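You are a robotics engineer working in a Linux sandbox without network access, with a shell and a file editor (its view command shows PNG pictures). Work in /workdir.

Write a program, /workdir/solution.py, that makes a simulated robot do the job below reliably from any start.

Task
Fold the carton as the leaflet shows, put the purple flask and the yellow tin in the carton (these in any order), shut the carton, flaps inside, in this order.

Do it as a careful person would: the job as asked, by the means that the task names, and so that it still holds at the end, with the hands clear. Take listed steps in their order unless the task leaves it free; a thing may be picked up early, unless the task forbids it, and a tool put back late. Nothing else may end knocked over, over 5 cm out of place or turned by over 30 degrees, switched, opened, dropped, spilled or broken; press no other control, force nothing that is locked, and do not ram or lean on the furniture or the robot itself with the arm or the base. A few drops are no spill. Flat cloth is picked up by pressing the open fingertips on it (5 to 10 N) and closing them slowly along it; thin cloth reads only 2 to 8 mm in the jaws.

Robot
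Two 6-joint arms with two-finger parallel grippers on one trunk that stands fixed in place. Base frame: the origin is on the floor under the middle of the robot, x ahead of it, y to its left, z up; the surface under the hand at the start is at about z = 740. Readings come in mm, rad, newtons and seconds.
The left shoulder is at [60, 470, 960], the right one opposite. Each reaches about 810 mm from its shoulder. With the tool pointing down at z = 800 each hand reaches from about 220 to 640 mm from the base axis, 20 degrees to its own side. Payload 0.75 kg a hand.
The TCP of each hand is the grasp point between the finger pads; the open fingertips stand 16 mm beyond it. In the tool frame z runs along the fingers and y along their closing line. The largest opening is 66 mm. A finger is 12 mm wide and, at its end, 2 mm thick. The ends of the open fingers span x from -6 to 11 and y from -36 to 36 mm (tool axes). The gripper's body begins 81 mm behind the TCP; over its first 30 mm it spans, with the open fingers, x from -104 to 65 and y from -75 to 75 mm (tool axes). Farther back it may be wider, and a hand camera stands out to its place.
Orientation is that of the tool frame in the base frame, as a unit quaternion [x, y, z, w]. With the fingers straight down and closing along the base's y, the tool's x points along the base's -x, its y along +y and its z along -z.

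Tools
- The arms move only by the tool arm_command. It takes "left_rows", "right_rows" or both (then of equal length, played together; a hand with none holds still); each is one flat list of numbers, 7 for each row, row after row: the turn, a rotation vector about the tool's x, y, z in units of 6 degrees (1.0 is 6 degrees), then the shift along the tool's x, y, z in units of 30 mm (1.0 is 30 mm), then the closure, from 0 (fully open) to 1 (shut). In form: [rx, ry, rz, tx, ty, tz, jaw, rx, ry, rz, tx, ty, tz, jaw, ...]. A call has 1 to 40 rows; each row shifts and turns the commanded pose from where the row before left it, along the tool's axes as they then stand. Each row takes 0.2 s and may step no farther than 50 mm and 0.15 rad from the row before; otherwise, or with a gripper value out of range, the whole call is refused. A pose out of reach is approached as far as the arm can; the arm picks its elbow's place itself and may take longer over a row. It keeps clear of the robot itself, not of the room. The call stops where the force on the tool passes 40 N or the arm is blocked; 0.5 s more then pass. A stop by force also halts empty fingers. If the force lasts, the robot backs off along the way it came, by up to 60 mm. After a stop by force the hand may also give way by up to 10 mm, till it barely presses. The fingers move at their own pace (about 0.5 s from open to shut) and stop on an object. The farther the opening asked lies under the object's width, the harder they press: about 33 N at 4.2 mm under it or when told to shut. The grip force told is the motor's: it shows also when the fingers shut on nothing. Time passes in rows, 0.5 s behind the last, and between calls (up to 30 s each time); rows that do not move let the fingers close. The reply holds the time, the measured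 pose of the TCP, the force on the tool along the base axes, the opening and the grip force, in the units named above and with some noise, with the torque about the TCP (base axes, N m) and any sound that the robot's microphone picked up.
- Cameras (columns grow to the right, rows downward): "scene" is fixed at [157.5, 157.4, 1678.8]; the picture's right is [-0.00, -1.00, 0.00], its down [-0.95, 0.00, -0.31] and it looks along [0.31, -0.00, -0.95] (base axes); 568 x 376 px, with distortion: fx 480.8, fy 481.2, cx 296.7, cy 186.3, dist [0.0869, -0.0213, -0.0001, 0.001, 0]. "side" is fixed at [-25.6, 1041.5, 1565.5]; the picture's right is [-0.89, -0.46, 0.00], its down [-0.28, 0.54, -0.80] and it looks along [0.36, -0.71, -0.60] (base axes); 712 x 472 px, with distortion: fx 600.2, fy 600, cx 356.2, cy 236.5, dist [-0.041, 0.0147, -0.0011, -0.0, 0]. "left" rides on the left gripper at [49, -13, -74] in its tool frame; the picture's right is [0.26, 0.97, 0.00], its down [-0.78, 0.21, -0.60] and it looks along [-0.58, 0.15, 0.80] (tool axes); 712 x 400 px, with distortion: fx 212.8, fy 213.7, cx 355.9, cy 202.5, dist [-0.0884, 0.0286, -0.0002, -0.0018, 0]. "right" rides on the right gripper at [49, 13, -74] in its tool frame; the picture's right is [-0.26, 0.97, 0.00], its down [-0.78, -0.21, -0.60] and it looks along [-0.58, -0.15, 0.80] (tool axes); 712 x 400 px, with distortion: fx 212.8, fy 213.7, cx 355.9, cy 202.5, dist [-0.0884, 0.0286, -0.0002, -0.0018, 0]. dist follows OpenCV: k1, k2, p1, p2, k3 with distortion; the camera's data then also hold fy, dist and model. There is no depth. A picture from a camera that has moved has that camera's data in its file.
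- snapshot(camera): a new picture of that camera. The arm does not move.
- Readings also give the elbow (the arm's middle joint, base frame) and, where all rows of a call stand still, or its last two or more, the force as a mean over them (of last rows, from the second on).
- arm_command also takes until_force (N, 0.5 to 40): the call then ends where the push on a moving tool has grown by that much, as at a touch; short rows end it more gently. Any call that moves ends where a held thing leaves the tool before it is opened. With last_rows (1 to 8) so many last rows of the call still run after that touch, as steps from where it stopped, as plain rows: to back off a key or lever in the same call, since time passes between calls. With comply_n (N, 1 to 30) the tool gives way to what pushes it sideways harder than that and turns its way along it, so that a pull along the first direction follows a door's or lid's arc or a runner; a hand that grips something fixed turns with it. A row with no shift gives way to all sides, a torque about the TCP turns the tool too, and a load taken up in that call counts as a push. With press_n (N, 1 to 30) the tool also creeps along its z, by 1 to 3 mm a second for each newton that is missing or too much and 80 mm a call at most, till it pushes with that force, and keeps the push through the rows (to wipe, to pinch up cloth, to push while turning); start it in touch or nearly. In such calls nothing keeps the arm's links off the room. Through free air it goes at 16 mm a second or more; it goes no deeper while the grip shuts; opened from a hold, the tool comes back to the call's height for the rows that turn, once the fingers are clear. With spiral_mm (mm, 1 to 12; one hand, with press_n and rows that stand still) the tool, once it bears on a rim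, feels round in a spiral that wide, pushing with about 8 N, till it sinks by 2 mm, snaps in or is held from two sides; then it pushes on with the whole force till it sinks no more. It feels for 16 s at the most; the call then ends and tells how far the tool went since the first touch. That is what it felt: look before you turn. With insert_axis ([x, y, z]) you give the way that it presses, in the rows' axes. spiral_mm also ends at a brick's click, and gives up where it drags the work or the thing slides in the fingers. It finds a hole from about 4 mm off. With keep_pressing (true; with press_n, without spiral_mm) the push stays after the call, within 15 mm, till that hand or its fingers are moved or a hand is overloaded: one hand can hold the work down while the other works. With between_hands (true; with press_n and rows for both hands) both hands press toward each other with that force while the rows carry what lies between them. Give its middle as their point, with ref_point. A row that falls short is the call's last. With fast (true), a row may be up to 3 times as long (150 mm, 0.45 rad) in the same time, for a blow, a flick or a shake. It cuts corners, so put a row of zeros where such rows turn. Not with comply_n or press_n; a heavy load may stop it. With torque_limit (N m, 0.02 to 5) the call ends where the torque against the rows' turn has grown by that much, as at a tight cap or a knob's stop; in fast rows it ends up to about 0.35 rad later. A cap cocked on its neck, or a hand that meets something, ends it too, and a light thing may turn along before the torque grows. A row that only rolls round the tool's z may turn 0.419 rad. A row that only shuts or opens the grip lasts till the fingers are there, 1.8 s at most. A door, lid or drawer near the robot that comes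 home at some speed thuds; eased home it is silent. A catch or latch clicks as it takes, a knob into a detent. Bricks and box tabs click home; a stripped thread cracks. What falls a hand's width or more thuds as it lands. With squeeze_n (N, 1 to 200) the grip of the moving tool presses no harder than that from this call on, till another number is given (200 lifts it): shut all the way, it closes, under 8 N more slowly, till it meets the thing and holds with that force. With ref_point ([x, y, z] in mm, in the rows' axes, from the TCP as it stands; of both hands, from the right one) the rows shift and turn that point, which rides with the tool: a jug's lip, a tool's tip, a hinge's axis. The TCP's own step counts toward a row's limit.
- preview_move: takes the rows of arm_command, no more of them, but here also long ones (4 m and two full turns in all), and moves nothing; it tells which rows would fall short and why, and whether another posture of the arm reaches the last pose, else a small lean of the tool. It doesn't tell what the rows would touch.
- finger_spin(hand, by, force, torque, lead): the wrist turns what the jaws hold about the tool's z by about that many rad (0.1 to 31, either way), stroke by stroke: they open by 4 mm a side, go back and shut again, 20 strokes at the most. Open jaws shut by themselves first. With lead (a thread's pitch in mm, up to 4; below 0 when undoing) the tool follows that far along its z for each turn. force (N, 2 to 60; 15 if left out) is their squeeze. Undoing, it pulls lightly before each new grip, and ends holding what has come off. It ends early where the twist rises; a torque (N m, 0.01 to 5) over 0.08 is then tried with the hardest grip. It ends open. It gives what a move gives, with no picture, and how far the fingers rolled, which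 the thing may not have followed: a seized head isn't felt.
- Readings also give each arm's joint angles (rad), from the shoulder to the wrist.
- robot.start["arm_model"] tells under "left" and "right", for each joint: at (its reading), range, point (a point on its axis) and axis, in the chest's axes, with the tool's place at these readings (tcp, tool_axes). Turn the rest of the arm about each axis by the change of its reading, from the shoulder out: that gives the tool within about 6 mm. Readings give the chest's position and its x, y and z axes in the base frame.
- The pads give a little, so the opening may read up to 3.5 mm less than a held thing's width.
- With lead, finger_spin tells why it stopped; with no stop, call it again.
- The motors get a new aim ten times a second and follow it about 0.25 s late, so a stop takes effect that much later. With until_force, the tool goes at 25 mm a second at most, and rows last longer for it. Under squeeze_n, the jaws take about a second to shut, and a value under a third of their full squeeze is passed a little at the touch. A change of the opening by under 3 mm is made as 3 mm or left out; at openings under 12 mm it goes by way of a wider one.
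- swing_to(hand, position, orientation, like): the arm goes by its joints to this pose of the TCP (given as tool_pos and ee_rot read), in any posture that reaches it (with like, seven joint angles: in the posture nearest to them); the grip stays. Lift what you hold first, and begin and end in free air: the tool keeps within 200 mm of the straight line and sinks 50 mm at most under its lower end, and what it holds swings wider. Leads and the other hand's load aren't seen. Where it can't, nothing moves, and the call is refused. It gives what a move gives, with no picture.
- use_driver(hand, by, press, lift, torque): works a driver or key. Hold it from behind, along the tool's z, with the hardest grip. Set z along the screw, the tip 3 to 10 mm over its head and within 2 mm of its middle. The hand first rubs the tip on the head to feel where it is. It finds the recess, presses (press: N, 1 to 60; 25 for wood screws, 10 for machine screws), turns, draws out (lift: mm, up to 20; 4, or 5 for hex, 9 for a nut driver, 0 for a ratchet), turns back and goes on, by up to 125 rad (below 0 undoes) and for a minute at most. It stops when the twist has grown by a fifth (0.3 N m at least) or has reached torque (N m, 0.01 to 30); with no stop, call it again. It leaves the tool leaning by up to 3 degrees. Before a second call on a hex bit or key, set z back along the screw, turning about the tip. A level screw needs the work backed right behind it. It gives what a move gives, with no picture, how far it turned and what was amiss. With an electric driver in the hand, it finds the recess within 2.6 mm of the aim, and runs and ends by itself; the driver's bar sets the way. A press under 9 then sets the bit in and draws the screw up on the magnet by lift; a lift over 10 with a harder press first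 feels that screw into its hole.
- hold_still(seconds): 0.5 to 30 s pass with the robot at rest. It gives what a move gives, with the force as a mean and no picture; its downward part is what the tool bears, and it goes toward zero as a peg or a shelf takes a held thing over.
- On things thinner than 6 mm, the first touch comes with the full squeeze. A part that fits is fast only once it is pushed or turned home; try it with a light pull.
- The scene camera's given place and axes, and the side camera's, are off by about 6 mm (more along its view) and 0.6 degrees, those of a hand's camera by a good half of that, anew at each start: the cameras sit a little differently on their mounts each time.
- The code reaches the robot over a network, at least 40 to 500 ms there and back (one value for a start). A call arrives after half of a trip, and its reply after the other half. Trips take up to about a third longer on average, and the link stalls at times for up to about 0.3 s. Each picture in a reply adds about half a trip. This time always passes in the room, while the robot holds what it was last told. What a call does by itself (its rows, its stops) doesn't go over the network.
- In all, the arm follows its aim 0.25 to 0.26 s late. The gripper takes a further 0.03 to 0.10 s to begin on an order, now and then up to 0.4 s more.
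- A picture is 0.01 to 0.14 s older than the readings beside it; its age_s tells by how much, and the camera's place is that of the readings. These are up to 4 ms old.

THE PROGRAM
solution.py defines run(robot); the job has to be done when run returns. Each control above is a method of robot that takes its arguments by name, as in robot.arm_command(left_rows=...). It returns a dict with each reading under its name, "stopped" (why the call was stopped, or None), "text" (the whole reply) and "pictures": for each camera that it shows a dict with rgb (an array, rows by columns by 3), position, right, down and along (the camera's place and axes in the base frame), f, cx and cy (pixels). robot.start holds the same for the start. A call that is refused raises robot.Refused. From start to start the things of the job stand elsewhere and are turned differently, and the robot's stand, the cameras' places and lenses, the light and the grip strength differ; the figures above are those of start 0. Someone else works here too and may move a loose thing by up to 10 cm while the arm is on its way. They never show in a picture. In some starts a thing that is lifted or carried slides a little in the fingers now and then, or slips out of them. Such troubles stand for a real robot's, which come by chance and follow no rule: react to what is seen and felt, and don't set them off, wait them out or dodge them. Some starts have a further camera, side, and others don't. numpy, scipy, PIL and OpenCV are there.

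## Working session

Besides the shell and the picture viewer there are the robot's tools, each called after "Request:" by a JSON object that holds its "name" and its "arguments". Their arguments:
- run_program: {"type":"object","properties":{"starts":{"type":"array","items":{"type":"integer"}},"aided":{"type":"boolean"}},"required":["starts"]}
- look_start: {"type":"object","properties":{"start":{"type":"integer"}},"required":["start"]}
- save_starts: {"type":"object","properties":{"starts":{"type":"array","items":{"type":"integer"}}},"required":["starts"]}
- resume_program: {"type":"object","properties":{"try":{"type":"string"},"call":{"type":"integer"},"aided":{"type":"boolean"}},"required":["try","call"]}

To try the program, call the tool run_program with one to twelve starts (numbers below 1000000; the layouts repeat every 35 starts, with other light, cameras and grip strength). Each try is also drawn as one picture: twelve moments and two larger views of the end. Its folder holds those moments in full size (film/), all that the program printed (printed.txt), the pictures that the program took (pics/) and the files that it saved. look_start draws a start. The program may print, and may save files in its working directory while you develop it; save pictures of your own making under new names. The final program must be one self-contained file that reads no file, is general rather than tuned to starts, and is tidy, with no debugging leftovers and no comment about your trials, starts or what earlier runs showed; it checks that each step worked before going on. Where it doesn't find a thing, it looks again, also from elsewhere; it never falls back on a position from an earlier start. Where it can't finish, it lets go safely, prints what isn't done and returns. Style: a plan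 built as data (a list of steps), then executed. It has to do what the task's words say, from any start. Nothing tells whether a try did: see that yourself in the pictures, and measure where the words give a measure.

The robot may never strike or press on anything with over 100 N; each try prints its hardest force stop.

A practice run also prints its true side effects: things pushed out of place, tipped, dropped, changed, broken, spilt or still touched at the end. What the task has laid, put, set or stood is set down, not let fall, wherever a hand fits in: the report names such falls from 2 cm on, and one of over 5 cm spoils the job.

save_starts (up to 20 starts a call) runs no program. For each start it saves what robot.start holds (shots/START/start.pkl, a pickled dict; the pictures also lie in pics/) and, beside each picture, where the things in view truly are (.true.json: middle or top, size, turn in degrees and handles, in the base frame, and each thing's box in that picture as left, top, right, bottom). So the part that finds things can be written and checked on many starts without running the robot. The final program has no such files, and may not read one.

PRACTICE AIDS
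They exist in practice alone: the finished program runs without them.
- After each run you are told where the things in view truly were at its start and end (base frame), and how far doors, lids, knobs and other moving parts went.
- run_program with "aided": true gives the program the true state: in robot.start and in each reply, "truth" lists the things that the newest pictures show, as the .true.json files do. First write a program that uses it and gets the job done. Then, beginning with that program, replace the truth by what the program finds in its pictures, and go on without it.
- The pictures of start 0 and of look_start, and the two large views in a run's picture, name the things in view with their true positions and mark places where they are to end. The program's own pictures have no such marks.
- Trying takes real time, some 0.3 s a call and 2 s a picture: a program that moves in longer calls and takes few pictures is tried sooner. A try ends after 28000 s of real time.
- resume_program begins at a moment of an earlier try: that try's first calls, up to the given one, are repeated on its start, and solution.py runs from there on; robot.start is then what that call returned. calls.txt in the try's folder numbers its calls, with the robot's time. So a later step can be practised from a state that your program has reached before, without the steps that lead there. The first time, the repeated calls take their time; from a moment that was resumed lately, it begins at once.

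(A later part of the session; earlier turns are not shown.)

```bash
cd /workdir && cat dev/kit.py dev/b.sh dev/lib.py dev/v.py dev/looks.py dev/mock.py dev/pert.py
```

```text
# ================================================================ development only
import pickle, glob, time, traceback
NAMES = {'right side': 'far side', 'left side': 'near side', 'right front ear': 'far front ear', 'left front ear': 'near front ear', 'right back ear': 'far back ear', 'left back ear': 'near back ear', 'front wall': 'front', 'wall top': 'top', 'inner wall': 'inner', 'back wall': 'back', 'lid': 'lid', 'right lid wing': 'far wing', 'left lid wing': 'near wing', 'lid flap': 'flap'}
def ab(n): return ''.join(w[0] for w in n.split()[:-1]) + n.split()[-1]
def fmt(v, d=1): return '(' + ' '.join('%.*f' % (d, x) for x in v) + ')'
def ff(f): return '(%.1f %.1f %.1f)' % (f.x, f.y, f.yaw)
LOG = open('log.txt', 'w', buffering=1)
def log(*a): print(SPY.n, '%.0fs' % SPY.clock, *a, file=LOG)
class Spy:
    def __init__(s, robot):
        s.robot, s.n, s.truth, s.Refused, s.start, s.peak, s.clock, s.shown, s.views = robot, 0, {}, robot.Refused, robot.start, 0, 0, {}, []
        s.note(robot.start)
    def note(s, r):
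        for t in r.get('truth') or []: s.truth[NAMES.get(t['name'][7:], t['name'])] = dict(t, n=s.n)
    def __getattr__(s, name):
        def call(**kw):
            try: r = getattr(s.robot, name)(**kw)
            except s.Refused as e: s.n += 1; log('   ! refused', name, str(e)[:200]); raise
            s.n += 1; s.note(r)
            if name == 'snapshot': s.picture = r['pictures'][kw['camera']]; s.camera = kw['camera']
            else:
                s.clock = r['clock']; s.peak = max(s.peak, *[np.linalg.norm(r[h + '_wrist_force']) for h in HANDS])
                for l in r.get('text', '').split('\n'):
                    if l and not l.startswith(('left_', 'right_', 'chest', 'clock', 'stops so far')) and 'joints allow' not in l: log('   !', name, l[:200])
            return r
        return call
    def frame(s, name='carton'):
        t = s.truth.get(name); return t and Frame(*t['centre'][:2], t['yaw'])
    def changes(s):
        out = []
        for k, t in s.truth.items():
            v = (t['now'],) if k in NAMES.values() else (*t['centre'], t['yaw'], t['tilt']) if k in ('carton', 'yellow tin', 'purple flask') else None
            if v and np.abs(np.array(v) - s.shown.get(k, 0)).max() > 1.5: s.shown[k] = np.array(v); out.append(ab(k) + '=' + ','.join('%.0f' % x for x in v))
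        return ' '.join(out)
def felt(a):
    _, R, J, _ = a.chain.forward(a.q); J = (J[:3] + np.cross(J[3:].T, R @ a.tip).T) / 1000; d = np.array([.3, .7, .5, .15, .2, .1])
    return np.linalg.lstsq(J.T / d[:, None], (STIFF * (a.aim - a.q) + a.load) / d, rcond=None)[0]
def wrap(cls, name):
    def deco(fn):
        old = getattr(cls, name); setattr(cls, name, lambda *a, **k: fn(old, *a, **k))
    return deco
@wrap(Rig, 'play')
def _(old, rig, **k):
    moving = [a for a in rig.arms if a.rows]
    try: old(rig, **k)
    finally:
        f = JOB.frame or Frame(0, 0); s = ''
        for a in moving:
            p, R, _ = a.pose(a.q); P = p + R @ (a.tip * [1, a.opening / max(a.gap, 1), 1])
            if P[2] < TABLE + 200: s += f"{a.name[0]}{fmt(f.local(P), 0)} e{fmt((P - a.wish()) @ f.R, 0)} F{fmt(felt(a) @ f.R, 0)} o{a.opening:.1f}/{min(a.gap, a.clench):.0f} "
        c = SPY.changes()
        if (s or c) and STEP != 1: log(' ', s, c, 'PEAK%.0f' % SPY.peak * int(SPY.peak > 30)); SPY.peak = 0
@wrap(Rig, 'pause')
def _(old, rig, t):
    old(rig, t); log('  held', SPY.changes())
def note_view(eyes, view, arm=None):
    SPY.views.append(dict(n=SPY.n, step=STEP, camera=SPY.camera, picture={k: v for k, v in SPY.picture.items() if k != 'rgb'}, pose=(view.p, view.R), q=arm and arm.q, offset=arm and arm.offset, mount=arm and arm.mount, opening=arm and arm.opening,
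        frames={t.name: t.frame and (t.frame.x, t.frame.y, t.frame.yaw) for t in (eyes.carton, eyes.tin, eyes.flask)}, angles=dict(eyes.carton.angles), truth=dict(SPY.truth), measured=[]))
    return view
@wrap(Eyes, 'hand_view')
def _(old, eyes, arm): return note_view(eyes, old(eyes, arm), arm)
@wrap(Eyes, 'fixed_view')
def _(old, eyes, *a): return note_view(eyes, old(eyes, *a))
def against(thing):
    t = SPY.frame(thing.name); f = thing.frame
    if t and thing.name == 'purple flask': t = Frame(*t(0, -12, 0)[:2], t.yaw)
    return ff(f) + (' err' + fmt((f.x - t.x, f.y - t.y, wrapped(f.yaw - t.yaw) * (thing.name != 'yellow tin'))) if t else '')
@wrap(Eyes, 'follow')
def _(old, eyes, view, doubt, unsure=()):
    r = old(eyes, view, doubt, unsure); SPY.views[-1].update(unsure=unsure, fit=r and dict(frame=(r.frame.x, r.frame.y, r.frame.yaw), twist=r.twist))
    log('  look', SPY.camera, against(eyes.carton), r and f'{r.agreed}/{r.denied} tw{fmt(r.twist[:3])}'); return r
@wrap(Eyes, 'spot')
def _(old, eyes, view, thing, *a):
    r = old(eyes, view, thing, *a); log('  spot', SPY.camera, thing.name, against(thing) if r else 'NOT SEEN'); return r
@wrap(Eyes, 'sight')
def _(old, eyes, arm):
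    r = old(eyes, arm)
    if not r: log('  no sighting')
    return r
@wrap(Eyes, 'measure')
def _(old, eyes, view, name, **k):
    r = old(eyes, view, name, **k); t = SPY.truth.get(name); SPY.views[-1]['measured'].append(name)
    log('  measure', name, r, t and ('true %.0f' % t['now'] + '?' * (t['n'] != SPY.n)))
    if TRUE_ANGLES and t: r = eyes.carton.angles[name] = t['now']
    return r
_calibrate = calibrate
def calibrate(arms, sightings, guess):
    f = _calibrate(arms, sightings, guess); log('  calibrated', ff(f), ff(SPY.frame()), *[fmt(np.degrees(a.offset)) + fmt(a.mount[0] - a.given_mount[0]) for a in arms]); return f
def checkpoint(job, k):
    e = job.eyes; SPY.views and pickle.dump(SPY.views, open('views.pkl', 'wb'))
    pickle.dump(dict(n=SPY.n, truth=SPY.truth, arms=[{k: v for k, v in a.__dict__.items() if k != 'chain'} for a in job.rig.arms], twist=e.twist, free=e.free, angles=e.carton.angles, lead=job.lead, clicks=job.rig.clicks,
        frames=[t.frame and (t.frame.x, t.frame.y, t.frame.yaw) for t in (e.carton, e.tin, e.flask)]), open(f'state{k}.pkl', 'wb'))
def restore(job, folder, k):
    st = pickle.load(open(f'{folder}/state{k}.pkl', 'rb')); e = job.eyes; SPY.n, SPY.truth = st['n'], st['truth']
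    for a, d in zip(job.rig.arms, st['arms']): a.__dict__.update(d)
    e.twist, e.free, job.lead, job.rig.clicks = st['twist'], st['free'], st['lead'], st['clicks']; e.carton.angles.update(st['angles'])
    for t, f in zip((e.carton, e.tin, e.flask), st['frames']): t.frame = f and Frame(*f)
_print = print
def print(*a, **k):
    if 'file' not in k: log('  >>', *a)
    _print(*a, **k)
def run(robot):
    global SPY, JOB, STEP
    SPY = Spy(robot); first = 0
    if RESUME: SPY.start = pickle.load(open(f'/workdir/runs/{RESUME[0]}/start.pkl', 'rb'))
    pickle.dump(SPY.start, open('start.pkl', 'wb'))
    JOB = job = Job(SPY)
    if RESUME: restore(job, '/workdir/runs/' + RESUME[0], RESUME[1]); first = RESUME[1]
    if type(robot).__name__ == 'Mock': robot.attach(globals())
    try:
        for STEP, step in list(enumerate(PLAN))[first:LAST + 1]:
            checkpoint(job, STEP); log('STEP', STEP, step.name)
            if not attempt(job, step): print('FAILED', STEP, step.name); break
        else: STEP += 1; checkpoint(job, STEP); print('ok to', STEP)
        if type(robot).__name__ != 'Mock': job.park(*job.rig.arms); job.eyes.fixed_view()
        SPY.shown = {}; print('END', SPY.changes())
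    except Exception: log(traceback.format_exc()); raise
    finally: pickle.dump(SPY.views, open('views.pkl', 'wb'))
#!/bin/bash
# dev build: b.sh [LAST] [TRUE_ANGLES] [RESUME] [extra.py]
cd /workdir; { cat src/[1-9]_*.py; echo "LAST, TRUE_ANGLES, RESUME = ${1:-99}, ${2:-False}, ${3:-None}"; cat dev/kit.py $4; } > solution.py; python3 -m py_compile solution.py
import sys,pickle,glob,json,time
for f in sorted(glob.glob('/workdir/src/[1-9]_*.py')): exec(compile(open(f).read(),f,'exec'))
sys.path.insert(0,'/workdir/dev')
from sheet import sheet
np.set_printoptions(suppress=True,precision=2,linewidth=200)
def shot(st):
    d=pickle.load(open(f'/workdir/shots/{st}/start.pkl','rb'));T={}
    for f in glob.glob(f'/workdir/shots/{st}/pics/*.true.json'):
        t=json.load(open(f)); t=t if isinstance(t,list) else t['things']
        for x in t: T[x['name']]=x
    return d,T
def tf(t): return Frame(*t['centre'][:2],t['yaw'])
def overlay(view,thing,frame,angles=None,twist=None,im=None,col=(0,0,255)):
    if im is None: im=np.clip(view.rgb[...,::-1],0,255).astype(np.uint8).copy()
    for u in view.project(frame(thing.shape(angles)[1]),twist):
        if abs(u).max()<2000: cv2.circle(im,tuple(np.round(u*8).astype(int).tolist()),5,col,-1,cv2.LINE_AA,3)
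    return im
def classes(v):
    im=np.zeros((*v.size,3),np.uint8)
    for m,c in((v.pale,(200,200,200)),(v.table,(0,130,0)),(v.card,(0,110,220)),(v.yellow,(0,255,255)),(v.purple,(255,0,200))): im[m]=c
    return im
def load(run):
    d=glob.glob(f'/workdir/runs/{run}*')[0] if isinstance(run,str) else glob.glob(f'/workdir/runs/{run:03d}_*')[0]
    V=pickle.load(open(d+'/views.pkl','rb'));fs=sorted(glob.glob(d+'/pics/*.png'),key=lambda f:int(f.split('/')[-1].split('_')[0]))[-len(V):]
    for v,f in zip(V,fs): v['file']=f;assert v['camera'] in f.split('/')[-1],(v['n'],f)
    return d,{v['n']:v for v in V}
def revive(d,v,fitted=False):
    pic=dict(v['picture'],rgb=cv2.imread(v['file'])[...,::-1]);fingers=()
    if v['mount'] is not None:
        R=v['pose'][1].T@v['mount'][1];p=v['pose'][0]-R@v['mount'][0]
        fingers=[p+((FINGER+v['opening']/2*Y)*[1,s,1])@R.T for s in(1,-1)]
    view=View(pic,v['pose'],fingers);c=Thing('carton',blank());c.angles.update(v['angles']);c.frame=v['frames']['carton'] and Frame(*v['frames']['carton'])
    if fitted and v.get('fit'): c.frame=Frame(*v['fit']['frame']);view=view.placed(*view.twisted(v['fit']['twist']))
    return view,c
def label(im,t): cv2.putText(im,t,(5,20),0,.6,(0,0,255),2);return im
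"""v.py RUN:n[c|r|f] ... : overlays (c classes, r raw, f refitted with silhouette points)"""
import sys;ARGS=sys.argv[1:];sys.argv=sys.argv[:1];exec(open('/workdir/dev/looks.py').read())
ims=[]
for a in ARGS:
    if ':' in a: run,a=a.split(':');d,V,arms=setup(run)
    v=V[int(a.rstrip('crf'))];view,c=revive(d,v,True)
    if a.endswith('f'):
        view,c=revive(d,v);A=arms[v['camera']];A.mount,A.offset=v['mount'],v['offset']
        for n in c.angles:
            if n.endswith(' ear') and not c.angles[n] and c.angles[n.split()[0]+' side']>50: c.angles[n]=-6
        r=fit(view,c,c.frame,eye_jacobian(A,v['q'])*SLACK,np.array([5,5,2]),{n:3 for n,x in c.angles.items() if x and n not in v['unsure']},v['unsure'],(3,2,1,1,.5))
        print(a,r.agreed,r.denied,{k:(round(x),round(NM(v).get(k,999))) for k,x in r.angles.items() if x});im=overlay(view,c,r.frame,r.angles,r.twist)
    else: im=cv2.imread(v['file']) if a.endswith('r') else overlay(view,c,c.frame,im=classes(view) if a.endswith('c') else None)
    ims.append(label(im,run+' '+a))
sheet(ims,'/workdir/tmp/s.png',2,712)
"""looks.py RUN... : replays the tracker on recorded looks"""
exec(open('/workdir/dev/lib.py').read())
import os
NM=lambda v:{k:t['now'] for k,t in v['truth'].items() if k in blank()}
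def setup(run):
    d,V=load(run);st=pickle.load(open(d+'/start.pkl','rb'));return d,V,{h:Arm(h,st) for h in HANDS}
def replay(d,v,arms,shift=None,ears=False):
    view,c=revive(d,v);e=Eyes(None);e.carton=c;a=arms[v['camera']];a.mount,a.offset=v['mount'],v['offset']
    if ears:
        for n in c.angles:
            if n.endswith(' ear') and not c.angles[n] and c.angles[n.split()[0]+' side']>50: c.angles[n]=-6
    if shift is not None: c.frame=c.frame.moved(*shift)
    return e.follow(view,eye_jacobian(a,v['q'])*SLACK,v['unsure']),view,c
if __name__=='__main__':
  for run in sys.argv[1:]:
    d,V,arms=setup(run);out=[]
    for n,v in V.items():
        if 'unsure' in v:
            r,view,c=replay(d,v,arms,ears=True);t=v['truth']['carton']
            out.append(f"{n}{v['camera'][0]}:"+('%d/%d'%(r.agreed,r.denied)+('(%.0f,%.0f,%.1f)'%(r.frame.x-t['centre'][0],r.frame.y-t['centre'][1],r.frame.yaw-t['yaw']))*bool(os.environ.get('E')) if r else 'NONE'))
    print(run,*out)
"""contact-free stand-in for the robot: catches crashes, reach problems and near misses before a real try"""
import sys,pickle,glob,json,os,numpy as np,cv2
from scipy.spatial.transform import Rotation as Rot
from scipy.spatial import cKDTree
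def box(x,y,z,n=12): return np.array([(a,b,c) for a in np.linspace(*x,2+int((x[1]-x[0])/n)) for b in np.linspace(*y,2+int((y[1]-y[0])/n)) for c in np.linspace(*z,2+int((z[1]-z[0])/n))])
D405=np.array([(-100-12*u+36*v,y,-88-18*u-23*v) for u in(0,.5,1) for v in np.linspace(0,1,5) for y in(-21,-7,7,21)])
BODY=np.vstack([box((-21,21),(-75,75),(-100,-81),9),box((20,65),(-22,22),(-88,-70),9),D405,box((-70,-28),(-18,18),(-135,-118)),box((-30,30),(-30,30),(-235,-100),15)])
class Mock:
    class Refused(Exception): pass
    def __init__(s,st):
        s.start=pickle.load(open(f'/workdir/shots/{st}/start.pkl','rb'));s.T={}
        for f in glob.glob(f'/workdir/shots/{st}/pics/*.true.json'):
            t=json.load(open(f))
            for x in (t if isinstance(t,list) else t['things']): s.T[x['name']]=x
        s.start.setdefault('text','');s.t=0;s.worst={};s.notes=[]
    def attach(s,g):
        s.g=g;job=s.job=g['JOB'];eyes=job.eyes;s.arms={a.name:a for a in job.rig.arms};Frame=g['Frame']
        s.q={h:a.q for h,a in s.arms.items()};s.cmd={h:a.sent[:2] for h,a in s.arms.items()}
        s.true={n:Frame(*s.T[n]['centre'][:2],s.T[n]['yaw']) for n in('carton','yellow tin','purple flask')}
        f=s.true['purple flask'];s.true['purple flask']=Frame(*f(0,-12,0)[:2],f.yaw)
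        view=g['View'](s.start['pictures']['scene']);view.table|=g['grown']((view.light<-.55)&~view.purple,2)>0
        def spot(v,t,*a):
            if t.frame is None or t.name!='carton': t.frame=s.true[t.name]
            return True
        def seen(*a): job.rig.play(); s.t+=.5; return view
        want={'top':63,'inner':15,'flap':50,'back':19,'far wing':98,'near wing':98}
        def measure(v,n,**k): eyes.carton.angles[n]=want.get(n,87); return eyes.carton.angles[n]
        eyes.spot,eyes.fixed_view,eyes.hand_view,eyes.look,eyes.measure=spot,seen,seen,seen,measure
        eyes.sight=lambda arm:(seen(),g['Sighting'](arm,0,0,0,0,0))[1]
        g['calibrate']=lambda *a:eyes.carton.frame;g['fit']=lambda *a,**k:g['Fit'](eyes.carton.frame,0,np.zeros(6),0,0,0,0)
        carry=job.carry
        def carried(arm,tilt,item,path):
            way=arm.pose(arm.aim)[1][:,2];flip=way@item.frame.R[:,1]*-arm.side<0
            s.true[item.name]=Frame(*path[-1][:2],180*flip);s.notes.append('%s%s%d(%.0f,%.0f)'%(item.name[0],arm.name[0].upper(),tilt,*path[-1][:2]));carry(arm,tilt,item,path)
        job.carry=carried
        slide=g['Job'].slide
        s.last=None
    def note(s,key,value,limit):
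        if value<limit and value<s.worst.get((s.g['STEP'],key),1e9): s.worst[s.g['STEP'],key]=value
    def reply(s):
        r={k:v for k,v in s.start.items() if k not in('pictures','arm_model')}; r.update(text='click',stopped=None,clock=s.t,pictures={})
        f=s.job.frame
        if f and f is not s.last: s.last=f; s.notes.append('C%d(%.0f,%.0f)'%(s.g['STEP'],f.x,f.y))
        for h,a in s.arms.items():
            p,R=a.chain.forward(a.aim)[:2]; r[h+'_joint angles']=np.insert(a.aim,2,0).tolist(); r[h+'_tool_pos']=p.tolist(); r[h+'_ee_rot']=Rot.from_matrix(R).as_quat().tolist(); r[h+'_opening']=a.gap+2*(s.g['STEP'] in(4,6,10,15,16) and 50<a.gap<57)
        return r
    def swing_to(s,hand,position,orientation,like=None):
        s.cmd[hand]=(np.array(position),Rot.from_quat(orientation).as_matrix()); s.t+=1; return s.reply()
    def arm_command(s,left_rows=None,right_rows=None,**kw):
        rows={h:np.reshape(r,(-1,7)) for h,r in(('left',left_rows),('right',right_rows)) if r is not None};n=len(next(iter(rows.values())));assert n<=40 and all(len(r)==n for r in rows.values())
        for k in range(n):
            for h in rows:
                r=rows[h][k];ch=s.arms[h].chain;p,R=s.cmd[h]; assert np.linalg.norm(r[:3])*np.radians(6)<=.15 and np.linalg.norm(r[3:6])*30<=50 and 0<=r[6]<=1,(h,r)
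                s.cmd[h]=(p+R@r[3:6]*30,R@Rot.from_rotvec(np.radians(6)*r[:3]).as_matrix()); q,e=ch.inverse(*s.cmd[h],s.q[h])
                s.note('reach '+h[0],-e,-1);s.note('jump '+h[0],-np.abs(q-s.q[h]).max()*100,-30);s.note('q5 '+h[0],q[4]*100,25);s.q[h]=q
            if k%2==0 or k==n-1:
                B={}
                for h,a in s.arms.items():
                    p,R=a.chain.forward(s.q[h]+s.g['SAG']*a.chain.weight(s.q[h]))[:2];B[h]=p+np.vstack([BODY,s.g['FINGER']+[0,15,0],(s.g['FINGER']+[0,15,0])*[1,-1,1]])@R.T
                    if h in rows: near=B[h][B[h][:,2]<836];s.note('platform '+h[0],near[:,0].min()-178 if len(near) else 99,12)
                if np.linalg.norm(s.cmd['left'][0]-s.cmd['right'][0])<330:
                    d,i=cKDTree(B['left']).query(B['right']);j=d.argmin();s.note('hands',d[j],18)
                    if os.environ.get('V') and d[j]<18:
                        PT=np.vstack([BODY,s.g['FINGER'],s.g['FINGER']]);print(s.g['STEP'],s.g['SPY'].n,k,'%.0f'%d[j],*[s.job.frame.local(s.cmd[h][0]).round() for h in s.arms],PT[i[j]].round(),PT[j].round())
        s.t+=.2*n+.8; return s.reply()
    def hold_still(s,seconds): s.t+=seconds; return s.reply()
if __name__=='__main__':
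    os.makedirs('/workdir/tmp/mock',exist_ok=True); os.chdir('/workdir/tmp/mock')
    for st in map(int,sys.argv[1:]):
        g={};exec(compile(open('/workdir/solution.py').read(),'/workdir/solution.py','exec'),g);m=Mock(st);out=[]
        g['_print']=lambda *a,**k:out.append(' '.join(map(str,a))) if 'file' not in k else print(*a,**k)
        g['run'](m);print(st,'%.0fs'%m.t,*m.notes,*[o for o in dict.fromkeys(out) if not o.startswith(('END','ok to'))],'|',*['%d:%s=%.0f'%(*k,v) for k,v in m.worst.items()],flush=True)
        f=m.job.eyes.free;cv2.imwrite(f'free{st}.png',f[::-1,::-1]*np.uint8(255))
import sys;ARGS=sys.argv[1:];sys.argv=sys.argv[:1];exec(open('/workdir/dev/looks.py').read())
rng=np.random.default_rng(1);res={}
for run in ARGS:
    d,V,arms=setup(run)
    for n,v in list(V.items()):
        if 'unsure' in v and n<135:
            r0=replay(d,v,arms,ears=True)[0]
            if not r0: continue
            for mag in (8,20,50,100):
                a=rng.uniform(0,360);r=replay(d,v,arms,(mag*cos(a),mag*sin(a),rng.normal()*mag/12),True)[0]
                e=r and r.frame.off(r0.frame);k='none' if not r else 'ok' if e[0]<3 and e[1]<1.2 else 'fair' if e[0]<6 and e[1]<2.5 else 'WRONG'
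                res[mag,k]=res.get((mag,k),0)+1
                if k=='WRONG': print(run,n,mag,np.round(e),r.agreed,r.denied,'vs',r0.agreed)
print(sorted(res.items()))
```

```bash
cd /workdir && ls runs | tail -8 && sed -n 1,400p runs/058_start17/log.txt | cut -c1-170 | awk 'NR>12' | head -230
```

```text
057_start17
057_start3
057_start4
057_start9
058_start17
058_start3
058_start4
058_start9
52 105s   spot scene purple flask (533.5 220.0 -84.0) err(1.4 2.5 -1.0)
52 105s STEP 3 slide the blank to where its far side is in reach
53 114s   l(55 200 49) e(0 -0 -1) F(-0 3 6) o12.0/12   
54 114s   look left (345.4 108.8 33.6) err(1.4 -0.2 0.6) 78/0 tw(-0.2 0.0 -0.1)
55 121s   l(53 201 2) e(-2 1 -1) F(1 2 -7) o12.0/12 r(-5 -134 49) e(0 1 -1) F(-2 -1 2) o12.0/12   
56 121s   look right (342.6 110.8 33.5) err(-1.4 1.8 0.5) 94/1 tw(-0.2 0.4 0.1)
58 132s   l(55 200 100) e(-0 -0 -0) F(-0 1 3) o12.0/12 r(-4 -135 101) e(1 -0 1) F(-0 0 -1) o12.0/12  carton=327,104,742,5,0 
59 132s   look left (326.9 102.5 5.0) err(-0.1 -1.5 0.0) 84/0 tw(0.2 -0.2 0.1)
61 147s   l(50 200 50) e(-1 -0 -0) F(1 -1 1) o11.6/12   
62 147s   look left (325.9 105.6 5.2) err(-1.1 1.6 0.2) 71/0 tw(-0.3 0.1 -0.4)
63 156s   l(51 201 2) e(1 1 -1) F(-2 1 -6) o11.6/12 r(35 -135 49) e(-1 -0 -1) F(1 1 0) o11.6/12   
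64 156s   look right (324.8 106.3 5.3) err(-1.2 2.3 0.3) 117/0 tw(0.2 0.4 0.0)
65 163s   l(51 200 100) e(0 0 -0) F(-1 0 3) o11.6/12 r(36 -135 100) e(0 0 0) F(-0 -0 -1) o11.6/12  carton=317,101,742,2,0 
66 163s   look left (316.6 100.0 2.0) err(-0.4 -1.0 0.0) 73/1 tw(0.3 -0.1 0.1)
67 172s STEP 4 fold up the far side
68 177s   r(-22 -25 48) e(-2 -0 -2) F(-0 -2 1) o65.9/66   
69 177s   look right (316.4 100.4 2.7) err(-0.6 -0.6 0.7) 124/0 tw(0.1 0.1 0.1)
70 186s   l(124 23 25) e(-1 -2 0) F(1 0 -1) o65.5/66 r(-19 -26 3) e(1 -1 0) F(-0 0 -20) o65.9/66   
71 186s   look left (315.6 102.2 2.6) err(-1.4 1.2 0.6) 121/0 tw(-0.5 0.7 -0.6)
72 190s   l(119 24 -0) e(-0 -1 -0) F(-4 1 -17) o64.4/63   
73 191s   l(118 25 -0) e(-1 0 -0) F(-3 -0 -18) o60.2/60   
74 193s   l(118 25 -0) e(-1 0 -0) F(-3 -0 -18) o58.3/56   
75 194s   l(118 25 -0) e(-1 0 -0) F(-0 -2 -21) o58.1/53   
76 199s   l(59 25 3) e(-3 0 0) F(-6 -0 -20) o55.7/48  carton=315,100,741,3,0 fside=31 
77 203s   l(125 25 25) e(-1 -0 0) F(2 -1 -3) o64.2/66  fside=12 
78 203s   look left (313.6 102.6 3.1) err(-1.4 2.6 0.1) 120/0 tw(-0.3 0.6 -0.2)
79 209s   l(62 22 22) e(-1 -3 5) F(-1 -1 -11) o64.4/66 r(-18 -28 3) e(-1 -1 0) F(5 6 -22) o65.9/66  fbear=-4 fside=137 ffear=-4 
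80 215s   held fbear=-20 fside=143 ffear=-20
81 218s   l(94 24 69) e(-1 -1 -1) F(1 -1 -1) o64.2/66 r(-18 -28 3) e(-1 -1 0) F(1 3 -22) o65.9/66  fbear=-7 fside=83 ffear=-7 
83 234s   l(-0 -3 135) e(-0 -3 0) F(1 1 -1) o64.2/66   
84 234s   look left (313.7 101.5 3.3) err(-0.3 1.5 0.3) 43/0 tw(-0.0 0.3 -0.3)
84 234s   measure far side 84.0 true 83
85 238s STEP 5 slide the carton to where its near side is in reach
86 243s   l(25 199 50) e(1 -1 -0) F(-2 3 6) o12.0/12   
87 243s   look left (314.0 102.3 3.4) err(-0.0 2.3 0.4) 59/10 tw(-0.6 -0.0 -0.4)
88 251s   l(24 199 2) e(-1 -1 -1) F(-2 3 -4) o12.0/12 r(13 -134 49) e(-1 1 -1) F(-1 -4 3) o12.0/12   
89 251s   look right (312.9 102.4 3.5) err(-2.1 2.4 0.5) 87/0 tw(0.4 0.4 0.1)
90 260s   l(24 198 99) e(-0 -2 -1) F(-3 4 6) o12.0/12 r(14 -134 101) e(0 1 1) F(1 2 -2) o12.0/12  carton=369,75,742,0,0 
91 260s   look left (369.9 75.3 0.3) err(0.9 0.3 0.3) 133/3 tw(0.1 -0.1 -0.4)
92 269s STEP 6 fold up the near side
93 274s   r(19 -27 49) e(-1 -2 -1) F(1 1 -0) o65.9/66   
94 274s   look right (368.5 75.3 0.2) err(-0.5 0.3 0.2) 137/0 tw(0.3 0.3 -0.2)
95 284s   l(-126 24 23) e(-0 -1 -2) F(-1 2 4) o65.9/66 r(19 -26 3) e(-1 -1 0) F(0 0 -20) o65.9/66   
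96 284s   look left (368.7 75.5 0.0) err(-0.3 0.5 0.0) 105/0 tw(-0.1 0.4 0.0)
97 288s   l(-124 25 0) e(-5 -0 0) F(7 -1 -20) o64.0/63   PEAK32
98 289s   l(-124 25 0) e(-5 -0 0) F(7 -1 -20) o60.6/60   
99 290s   l(-124 25 0) e(-5 -0 0) F(6 0 -18) o58.3/56   PEAK31
100 292s   l(-120 25 1) e(-1 -0 1) F(4 0 -18) o54.3/53   PEAK30
101 294s   l(-119 24 1) e(0 -1 1) F(3 -1 -20) o53.0/50   
102 299s   l(-65 24 3) e(1 -1 0) F(7 1 -18) o50.7/43  nside=31 PEAK35
103 300s    ! arm_command stopped in row 2 (left hand): the force on the tool passed its limit at 43 N (the readings are from after the stop); the commanded pose is now t
103 300s   l(-117 24 22) e(8 -1 -3) F(10 -26 -169) o55.3/66  nside=11 
103 300s   >> Trouble with "fold up the near side": a move was cut short: stopped in row 2 (left hand): the force on the tool passed its limit at 43 N (the readings are f
106 303s   l(-123 23 26) e(-1 -1 2) F(1 -0 -3) o65.4/66 r(20 -28 3) e(1 -1 0) F(0 1 -1) o65.9/66  carton=371,73,741,0,0 
109 313s   spot scene carton (371.9 71.4 0.0) err(0.9 -1.6 0.0)
110 320s   r(18 -27 48) e(-2 -2 -2) F(1 2 1) o65.9/66   
111 320s   look right (362.6 49.9 -0.1) err(-8.4 -23.1 -0.1) 96/7 tw(-0.8 -0.6 -3.1)
112 329s   l(-125 25 25) e(0 -0 0) F(-0 1 1) o65.5/66 r(19 -27 -0) e(-1 -2 -3) F(-2 -2 -16) o65.7/66  carton=371,71,741,-1,0 
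113 329s   look left (362.6 49.9 -0.1) err(-8.4 -21.1 0.9) None
113 329s   >> Trouble with "fold up the near side": the left camera does not show the carton
116 334s   l(-125 24 25) e(0 0 -0) F(-1 1 2) o65.5/66 r(19 -28 -0) e(0 -0 0) F(-0 -0 0) o65.9/66   
119 345s   spot scene carton (371.9 71.4 0.0) err(0.9 0.4 1.0)
120 351s   r(18 -26 47) e(-2 -1 -3) F(-0 -1 2) o65.9/66   
121 351s   look right (367.0 63.6 -0.3) err(-4.0 -7.4 0.7) 105/1 tw(1.4 -0.1 -2.4)
122 361s   l(-126 26 24) e(-0 1 -1) F(-0 0 2) o65.5/66 r(20 -27 0) e(0 -2 -2) F(-1 -1 -17) o65.9/66  carton=370,69,741,-1,0 
123 361s   look left (368.3 71.7 -0.9) err(-1.7 2.7 0.1) 97/0 tw(-0.3 0.4 -0.1)
124 365s   l(-124 25 0) e(-4 -0 0) F(6 0 -18) o63.8/63   
125 367s   l(-124 25 0) e(-4 -0 0) F(7 -0 -19) o59.5/60   
126 368s   l(-123 25 -0) e(-4 -0 -0) F(6 0 -18) o57.6/56   
127 370s   l(-119 25 1) e(1 -0 1) F(3 1 -16) o52.8/53   
128 371s   l(-117 25 1) e(2 -0 1) F(2 1 -17) o51.3/50   
129 372s   l(-117 25 2) e(2 -0 2) F(1 0 -17) o51.1/47  nside=13 
130 377s   l(-66 25 3) e(2 -0 0) F(6 1 -18) o46.9/41  nside=44 
131 381s   l(-126 24 25) e(-0 -1 0) F(-0 2 2) o65.7/66  nside=20 
132 381s   look left (369.5 71.3 -0.8) err(-0.5 3.3 0.2) 99/0 tw(-0.2 0.4 0.1)
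133 387s   l(-65 25 19) e(-3 -0 1) F(5 0 -6) o65.9/66 r(18 -36 0) e(-0 -4 -2) F(-2 3 -19) o65.9/66  nfear=-6 nside=138 nbear=-6 
134 393s   held carton=369,67,741,-1,0 nfear=-21 nside=143 nbear=-21
135 397s   l(-95 25 69) e(-1 0 -1) F(1 -1 0) o65.7/66 r(18 -37 0) e(-0 -4 -2) F(1 4 -20) o65.9/66  nfear=-7 nside=83 nbear=-7 
137 413s   l(-1 -2 135) e(-1 -2 -0) F(0 1 0) o65.7/66   
138 413s   look left (369.6 70.0 -0.7) err(0.6 2.0 0.3) 87/0 tw(0.2 0.4 -0.6)
138 413s   measure near side 85.5 true 83
139 417s STEP 7 turn in the back ears
140 422s   r(-1 -4 50) e(-1 1 -0) F(0 -0 0) o54.0/54   
141 422s   look right (369.0 68.8 -0.7) err(-0.0 0.8 0.3) 102/0 tw(-0.0 0.4 -0.2)
142 429s   l(54 106 94) e(-1 1 -1) F(0 -0 1) o20.3/20 r(-2 -5 3) e(-2 0 0) F(0 -1 -20) o54.0/54   
143 429s   look left (369.5 68.7 -0.4) err(0.5 1.7 0.6) 97/0 tw(-0.1 -0.0 0.0)
144 436s   l(71 62 21) e(1 4 -1) F(1 -3 -1) o12.5/13  fbear=150 fside=88 
145 441s   held fbear=152
146 446s   l(-54 105 96) e(1 0 1) F(-0 -1 -1) o20.3/20  fbear=89 fside=79 
147 446s   look left (369.5 67.8 -0.4) err(1.5 1.8 0.6) 90/0 tw(0.2 -0.1 0.5)
148 452s   l(-71 61 21) e(-1 2 -1) F(0 -2 -0) o12.7/13  nside=92 nbear=151 
149 458s   held carton=368,65,741,-1,0
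151 475s   l(0 71 135) e(0 -0 -0) F(-1 2 2) o65.9/66  nside=80 nbear=89 
152 475s   look left (369.2 67.4 -0.6) err(1.2 2.4 0.4) 155/0 tw(0.4 0.3 -0.1)
152 475s   measure far back ear 90.0 true 89
152 475s   measure near back ear 91.5 true 89
153 480s STEP 8 turn in the front ears
154 485s   l(0 5 50) e(0 0 0) F(-1 0 0) o54.0/54   
155 485s   look left (369.0 66.9 -0.5) err(1.0 1.9 0.5) 69/1 tw(-0.4 0.5 -0.9)
156 493s   l(-1 6 2) e(-1 1 -1) F(-0 1 -18) o54.0/54 r(54 -105 95) e(-1 0 0) F(0 -0 0) o19.9/20   
157 493s   look right (368.0 64.9 -0.3) err(0.0 -1.1 0.7) 77/0 tw(0.2 -0.0 -0.1)
158 499s   r(73 -62 21) e(3 -4 -1) F(-1 1 1) o11.2/13  fside=87 ffear=150 
159 504s   held carton=368,67,741,0,0
160 509s   r(-55 -104 97) e(0 1 2) F(-0 0 -1) o20.1/20  fside=79 ffear=88 
161 509s   look right (364.5 65.5 0.1) err(-3.5 -1.5 0.1) 72/0 tw(-0.1 -0.5 -1.1)
162 516s   r(-72 -61 20) e(-2 -2 -2) F(1 2 -1) o12.3/13  nfear=152 nside=88 
163 522s   held 
165 539s   r(-1 -71 133) e(-1 0 -2) F(-1 -2 3) o65.9/66  nfear=85 nside=80 
166 539s   look right (366.7 71.4 -0.3) err(-0.3 3.4 -0.3) 183/0 tw(-0.2 1.2 -1.3)
166 539s   measure far front ear 90.0 true 88
166 539s   measure near front ear 88.5 true 85
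167 544s STEP 9 slide the carton to where its front is in reach
168 549s   l(34 200 50) e(-1 0 -0) F(1 -1 -2) o11.6/12   
169 549s   look left (367.4 69.6 0.1) err(0.4 1.6 0.1) 68/1 tw(-0.6 0.2 -0.3)
170 557s   l(34 201 2) e(-1 1 -1) F(-0 -0 -8) o11.6/12 r(34 -135 49) e(-1 0 -1) F(0 -1 1) o11.6/12   
171 557s   look right (365.6 69.3 0.3) err(-1.4 1.3 0.3) 93/0 tw(0.6 0.1 -0.1)
172 566s   l(34 201 100) e(-1 1 -0) F(1 -1 -0) o11.6/12 r(35 -134 101) e(-0 1 1) F(0 0 -1) o11.6/12  carton=291,46,742,-2,0 
173 566s   look left (290.8 47.6 -1.4) err(-0.2 1.6 0.6) 59/9 tw(-0.6 0.2 -0.5)
174 575s STEP 10 bend the inner wall
175 580s   r(-1 -160 24) e(-1 0 -1) F(-1 -1 3) o65.9/66   
176 580s   look right (289.8 45.6 -1.5) err(-1.2 -0.4 0.5) 65/0 tw(-0.2 -0.4 -0.7)
177 584s   r(-1 -157 -0) e(-1 -3 -0) F(0 5 -16) o63.8/63   PEAK30
178 586s   r(-1 -157 -1) e(-1 -3 -1) F(1 7 -20) o60.0/60   PEAK32
179 587s   r(-1 -157 -1) e(-1 -3 -1) F(0 5 -17) o57.6/56   PEAK33
180 589s   r(-1 -155 -1) e(-1 -1 -1) F(0 3 -15) o54.7/53   
181 590s   r(-1 -154 0) e(-1 -0 0) F(-0 2 -15) o54.5/50   
182 596s   r(0 -95 4) e(0 4 1) F(-1 4 -18) o50.5/44  carton=290,49,742,-1,0 top=32 inner=15 
183 601s   r(0 -160 26) e(0 0 1) F(-0 -0 -1) o65.9/66  carton=289,47,742,-1,0 top=12 inner=-1 
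184 601s   look right (288.5 46.3 -1.0) err(-0.5 -0.7 0.0) 58/1 tw(-0.1 -0.5 -0.6)
185 607s   l(-0 -79 50) e(-0 -1 0) F(-2 6 3) o30.0/30 r(0 -166 40) e(0 -0 0) F(-1 -0 -0) o3.2/3   
186 607s   look left (291.0 49.6 -1.4) err(2.0 2.6 -0.4) 49/7 tw(-0.4 0.2 -0.8)
187 610s   l(-1 -77 3) e(-1 1 0) F(0 -1 -21) o30.0/30 r(-1 -170 41) e(0 -1 1) F(-0 1 -1) o3.2/3   
188 610s   look right (289.2 49.3 -1.2) err(0.2 1.3 -0.2) 21/0 tw(0.7 0.5 0.7)
189 613s    ! arm_command stopped in row 8 (right hand): the force on the tool passed its limit at 40 N (the readings are from after the stop); the commanded pose is now 
189 613s   l(0 -76 3) e(-1 2 0) F(2 -8 -22) o30.0/30 r(1 -156 4) e(1 -57 -22) F(16 105 -38) o3.2/3   
189 613s   >> Trouble with "bend the inner wall": a move was cut short: stopped in row 8 (right hand): the force on the tool passed its limit at 40 N (the readings are fr
192 616s   l(0 -76 4) e(-0 -0 1) F(0 -1 -1) o40.3/40 r(0 -149 10) e(-0 8 6) F(1 -6 -3) o10.8/13  carton=289,52,742,-1,0 
194 625s   spot scene carton (291.5 52.2 0.0) err(2.5 0.2 1.0)
195 631s   r(-1 -159 25) e(-1 1 -0) F(-0 -1 1) o65.7/66   
196 631s   look right (287.9 51.7 -0.8) err(-1.1 -0.3 0.2) 61/0 tw(-0.3 -0.4 -0.9)
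197 637s   l(-1 -77 48) e(-1 1 -2) F(1 -2 0) o30.0/30 r(1 -167 40) e(1 -1 0) F(-0 1 -1) o2.1/3   
198 637s   look left (289.6 52.4 -0.6) err(0.6 0.4 0.4) 50/0 tw(-0.6 0.5 -1.1)
199 640s   l(-0 -77 2) e(-0 1 -0) F(0 -1 -20) o30.0/30 r(-1 -168 40) e(1 -2 0) F(-0 1 -2) o2.1/3   
200 640s   look right (287.8 52.9 -0.0) err(-1.2 -0.1 1.0) 24/0 tw(0.7 0.4 0.5)
201 647s   l(1 -78 3) e(0 1 -0) F(1 -5 -20) o30.0/30 r(1 -101 24) e(1 -2 -2) F(-0 4 -2) o1.7/3  top=109 inner=10 
202 652s   held top=114
203 656s   l(1 -77 2) e(-0 1 -0) F(1 -3 -20) o30.0/30 r(1 -134 70) e(1 -1 0) F(1 3 -3) o2.1/3  carton=288,54,742,-1,0 top=65 inner=2 
205 671s   r(-1 -109 136) e(-1 1 1) F(0 -1 -1) o65.9/66   
206 671s   look right (290.5 54.7 0.0) err(2.5 0.7 0.0) 70/0 tw(0.1 0.3 0.4)
206 671s   measure top 52.5 true 65
206 671s   measure inner 0.0 true 2
207 676s STEP 11 raise the front wall and roll it over the ears
208 682s   l(0 39 51) e(0 -1 1) F(-1 3 1) o17.7/18   
209 682s   look left (289.3 54.9 -0.5) err(1.3 0.9 -0.5) 39/0 tw(0.0 0.2 -0.3)
210 689s   l(-2 41 3) e(-2 1 -0) F(1 -1 -19) o17.7/18 r(-0 -165 44) e(-0 0 -1) F(-2 -4 5) o65.9/66   
211 689s   look right (288.2 56.1 0.1) err(0.2 1.1 0.1) 194/2 tw(0.7 0.5 0.9)
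212 696s   r(1 -72 30) e(1 3 2) F(-1 2 0) o43.9/44  carton=289,56,741,0,0 nfear=102 top=58 front=92 ffear=102 
213 698s   r(-1 -74 28) e(-1 2 -0) F(0 3 -1) o37.4/37  nfear=99 top=63 front=90 ffear=100 
214 700s   r(-0 -73 31) e(-0 3 3) F(1 4 -11) o31.0/31  nfear=103 nside=82 inner=20 front=92 fside=82 ffear=104 
215 701s   r(1 -74 35) e(1 2 8) F(2 6 -17) o29.4/29  inner=35 PEAK31
216 703s   r(-2 -75 17) e(-2 1 -5) F(-1 0 -3) o27.9/29  nfear=90 nside=89 top=95 inner=49 front=88 fside=89 ffear=90 
217 705s   r(-2 -74 12) e(-2 3 -2) F(-1 -0 -2) o28.5/29  top=98 inner=51 
218 706s   r(-1 -74 9) e(-1 3 3) F(1 5 -8) o29.3/29   
219 708s   r(-1 -74 8) e(-1 3 2) F(0 0 -2) o22.6/20  top=93 inner=65 
220 710s   r(-1 -74 8) e(-1 3 2) F(-0 0 -1) o15.8/14  nside=88 top=75 inner=94 fside=88 
221 712s    ! arm_command stopped in row 4 (right hand): the held thing left the tool; the commanded pose is now the measured one
224 715s   r(-1 -73 8) e(-1 4 2) F(-1 -1 1) o9.1/10  top=80 inner=100 front=90 
225 717s   r(-1 -72 8) e(-1 4 2) F(-1 -1 1) o8.2/0   
226 718s    ! arm_command heard: click, click
226 718s   r(-0 -75 7) e(-0 2 1) F(-0 -1 -1) o12.3/14  top=82 inner=97 
227 720s   r(0 -77 6) e(0 -0 -0) F(-0 0 -0) o20.3/20   
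228 721s   r(0 -77 6) e(0 -0 -0) F(-1 -1 1) o30.2/30   
230 738s   r(1 -59 135) e(1 1 -0) F(-0 -1 0) o65.9/66   
231 738s   look right (288.1 54.9 -0.1) err(-0.9 -1.1 -0.1) 57/0 tw(-0.2 -0.3 -0.5)
231 738s   measure front 91.5 true 89
232 743s STEP 12 lock the tabs
233 747s   r(-0 -67 100) e(-0 2 0) F(-0 -2 0) o60.0/60   
234 747s   look right (288.6 59.0 -0.1) err(-0.4 3.0 -0.1) 184/4 tw(-0.2 0.3 0.4)
235 754s STEP 13 make room for the lid
236 754s   spot scene carton (291.5 56.0 1.0) err(2.5 0.0 1.0)
236 754s   spot scene yellow tin (529.0 -3.5 0.0) err(2.0 1.5 0.0)
236 754s   spot scene purple flask (533.5 220.0 -84.0) err(1.4 2.5 -1.0)
236 754s STEP 14 slide the carton to where its lid is in reach
237 760s   l(0 200 50) e(0 -0 0) F(-0 0 0) o12.2/12   
238 760s   look left (291.5 56.9 1.2) err(2.5 0.9 1.2) 36/1 tw(-0.8 0.3 -0.5)
239 768s   l(1 201 2) e(1 1 -1) F(-1 -0 -8) o12.2/12 r(-1 21 49) e(-1 1 -1) F(-0 -2 1) o11.6/12   
240 768s   look right (287.4 58.3 0.6) err(-1.6 1.3 0.6) 37/5 tw(0.3 0.0 0.3)
242 779s   l(-1 198 99) e(-1 -2 -1) F(-0 3 2) o12.2/12 r(2 21 101) e(2 1 1) F(0 1 -2) o11.6/12  carton=361,-19,742,0,0 
243 779s   look left (361.7 -17.0 0.5) err(0.7 2.0 0.5) 86/0 tw(-0.3 0.4 -0.9)
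244 787s STEP 15 fold the lid's wings
245 792s   r(-0 128 46) e(-0 -2 -4) F(-1 -0 2) o30.0/30   
246 792s   look right (358.7 -19.1 0.0) err(-2.3 -0.1 0.0) 103/1 tw(-0.4 -0.0 -0.7)
247 801s   l(112 194 24) e(-1 -1 -1) F(-2 2 3) o65.9/66 r(-0 129 2) e(-0 -1 -1) F(-0 0 -20) o30.0/30   
248 801s   look left (360.0 -17.5 0.6) err(-0.0 2.5 0.6) 85/0 tw(-1.3 0.4 -1.5)
249 806s   l(105 195 -2) e(-1 0 -2) F(-4 1 -16) o64.4/63   
250 807s   l(105 196 -2) e(-2 1 -2) F(-4 0 -16) o60.2/60   
251 808s   l(103 196 -2) e(-3 1 -2) F(-2 -1 -18) o56.6/56   
252 810s   l(103 196 -1) e(-3 1 -1) F(-1 -1 -19) o56.2/53  fwing=2 
253 815s   l(46 196 2) e(-4 1 -1) F(-6 0 -19) o54.0/46  fwing=31 
254 818s   l(111 194 25) e(-1 -1 -0) F(-0 1 1) o65.5/66  fwing=12 
255 818s   look left (359.6 -17.5 1.7) err(-0.4 2.5 0.7) 83/0 tw(-0.8 0.5 -1.1)
256 825s   l(55 193 8) e(-4 -2 -3) F(-3 4 -1) o65.9/66 r(-0 128 2) e(-3 -1 -1) F(6 5 -22) o30.0/30  carton=360,-20,742,2,0 fwing=167 
257 831s   held fwing=172
258 835s   l(85 195 70) e(-0 -0 -0) F(-0 1 1) o65.5/66 r(-0 127 2) e(-3 -1 -1) F(3 5 -23) o30.0/30  fwing=100 
259 840s   l(-113 194 24) e(-1 -1 -1) F(-0 3 4) o65.5/66   
260 840s   look left (357.2 -20.0 1.1) err(-2.8 0.0 -0.9) 56/0 tw(0.3 -0.1 -0.2)
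261 844s   l(-111 194 -0) e(-5 -1 -0) F(8 1 -19) o63.8/63   
262 846s   l(-111 194 -1) e(-5 -1 -1) F(8 1 -18) o59.7/60   
263 847s   l(-111 195 -0) e(-5 -0 -0) F(6 1 -15) o59.3/56   
264 852s   l(-51 194 2) e(-4 -1 -1) F(8 2 -16) o51.9/49  nwing=27 
265 856s   l(-113 194 25) e(-1 -1 -0) F(0 2 3) o65.7/66  nwing=9 
266 856s   look left (358.0 -21.1 0.9) err(-2.0 -0.1 -0.1) 53/0 tw(0.2 -0.3 0.2)
267 862s   l(-57 194 12) e(2 -1 1) F(1 3 -5) o65.5/66 r(2 129 2) e(-1 -3 -1) F(-0 7 -24) o30.2/30  carton=360,-22,742,0,0 nwing=152 
268 868s   held nwing=156
269 872s   l(-88 196 69) e(-2 1 -1) F(1 1 1) o65.7/66 r(2 129 2) e(-1 -3 -1) F(3 7 -23) o30.2/30  nwing=91 
271 887s   l(-1 191 135) e(-1 1 -0) F(1 -0 -0) o65.7/66   
272 887s   look left (362.9 -23.0 0.6) err(1.9 -1.0 0.6) 82/0 tw(0.4 -0.8 1.4)
272 887s   measure far wing 100.5 true 100
272 887s   measure near wing 88.5 true 91
273 892s STEP 16 fold the lid's flap
274 897s   r(-2 130 48) e(-2 -0 -2) F(1 2 -0) o30.0/30   
275 897s   look right (358.4 -20.3 0.1) err(-2.6 1.7 0.1) 89/0 tw(-0.4 0.1 -0.5)
276 904s   l(-2 286 24) e(-2 -0 -1) F(-1 2 6) o65.7/66 r(-0 129 3) e(-0 -1 -0) F(1 1 -21) o30.0/30   
277 904s   look left (360.8 -20.3 0.3) err(-0.2 1.7 0.3) 57/0 tw(0.2 -0.0 0.8)
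278 908s   l(-1 285 0) e(-1 5 0) F(1 -7 -19) o64.0/63   
279 909s   l(-1 285 0) e(-1 5 0) F(0 -7 -19) o60.6/60   PEAK30
280 910s   l(-1 279 0) e(-1 -1 0) F(1 -4 -18) o55.3/56   
281 912s   l(-1 279 1) e(-1 -1 1) F(1 -2 -17) o54.5/53   
282 913s   l(-1 279 2) e(-1 -1 1) F(1 -1 -18) o54.5/50  flap=2 
283 918s   l(-1 224 3) e(-1 -2 1) F(-0 -6 -18) o52.1/44  flap=32 PEAK30
```

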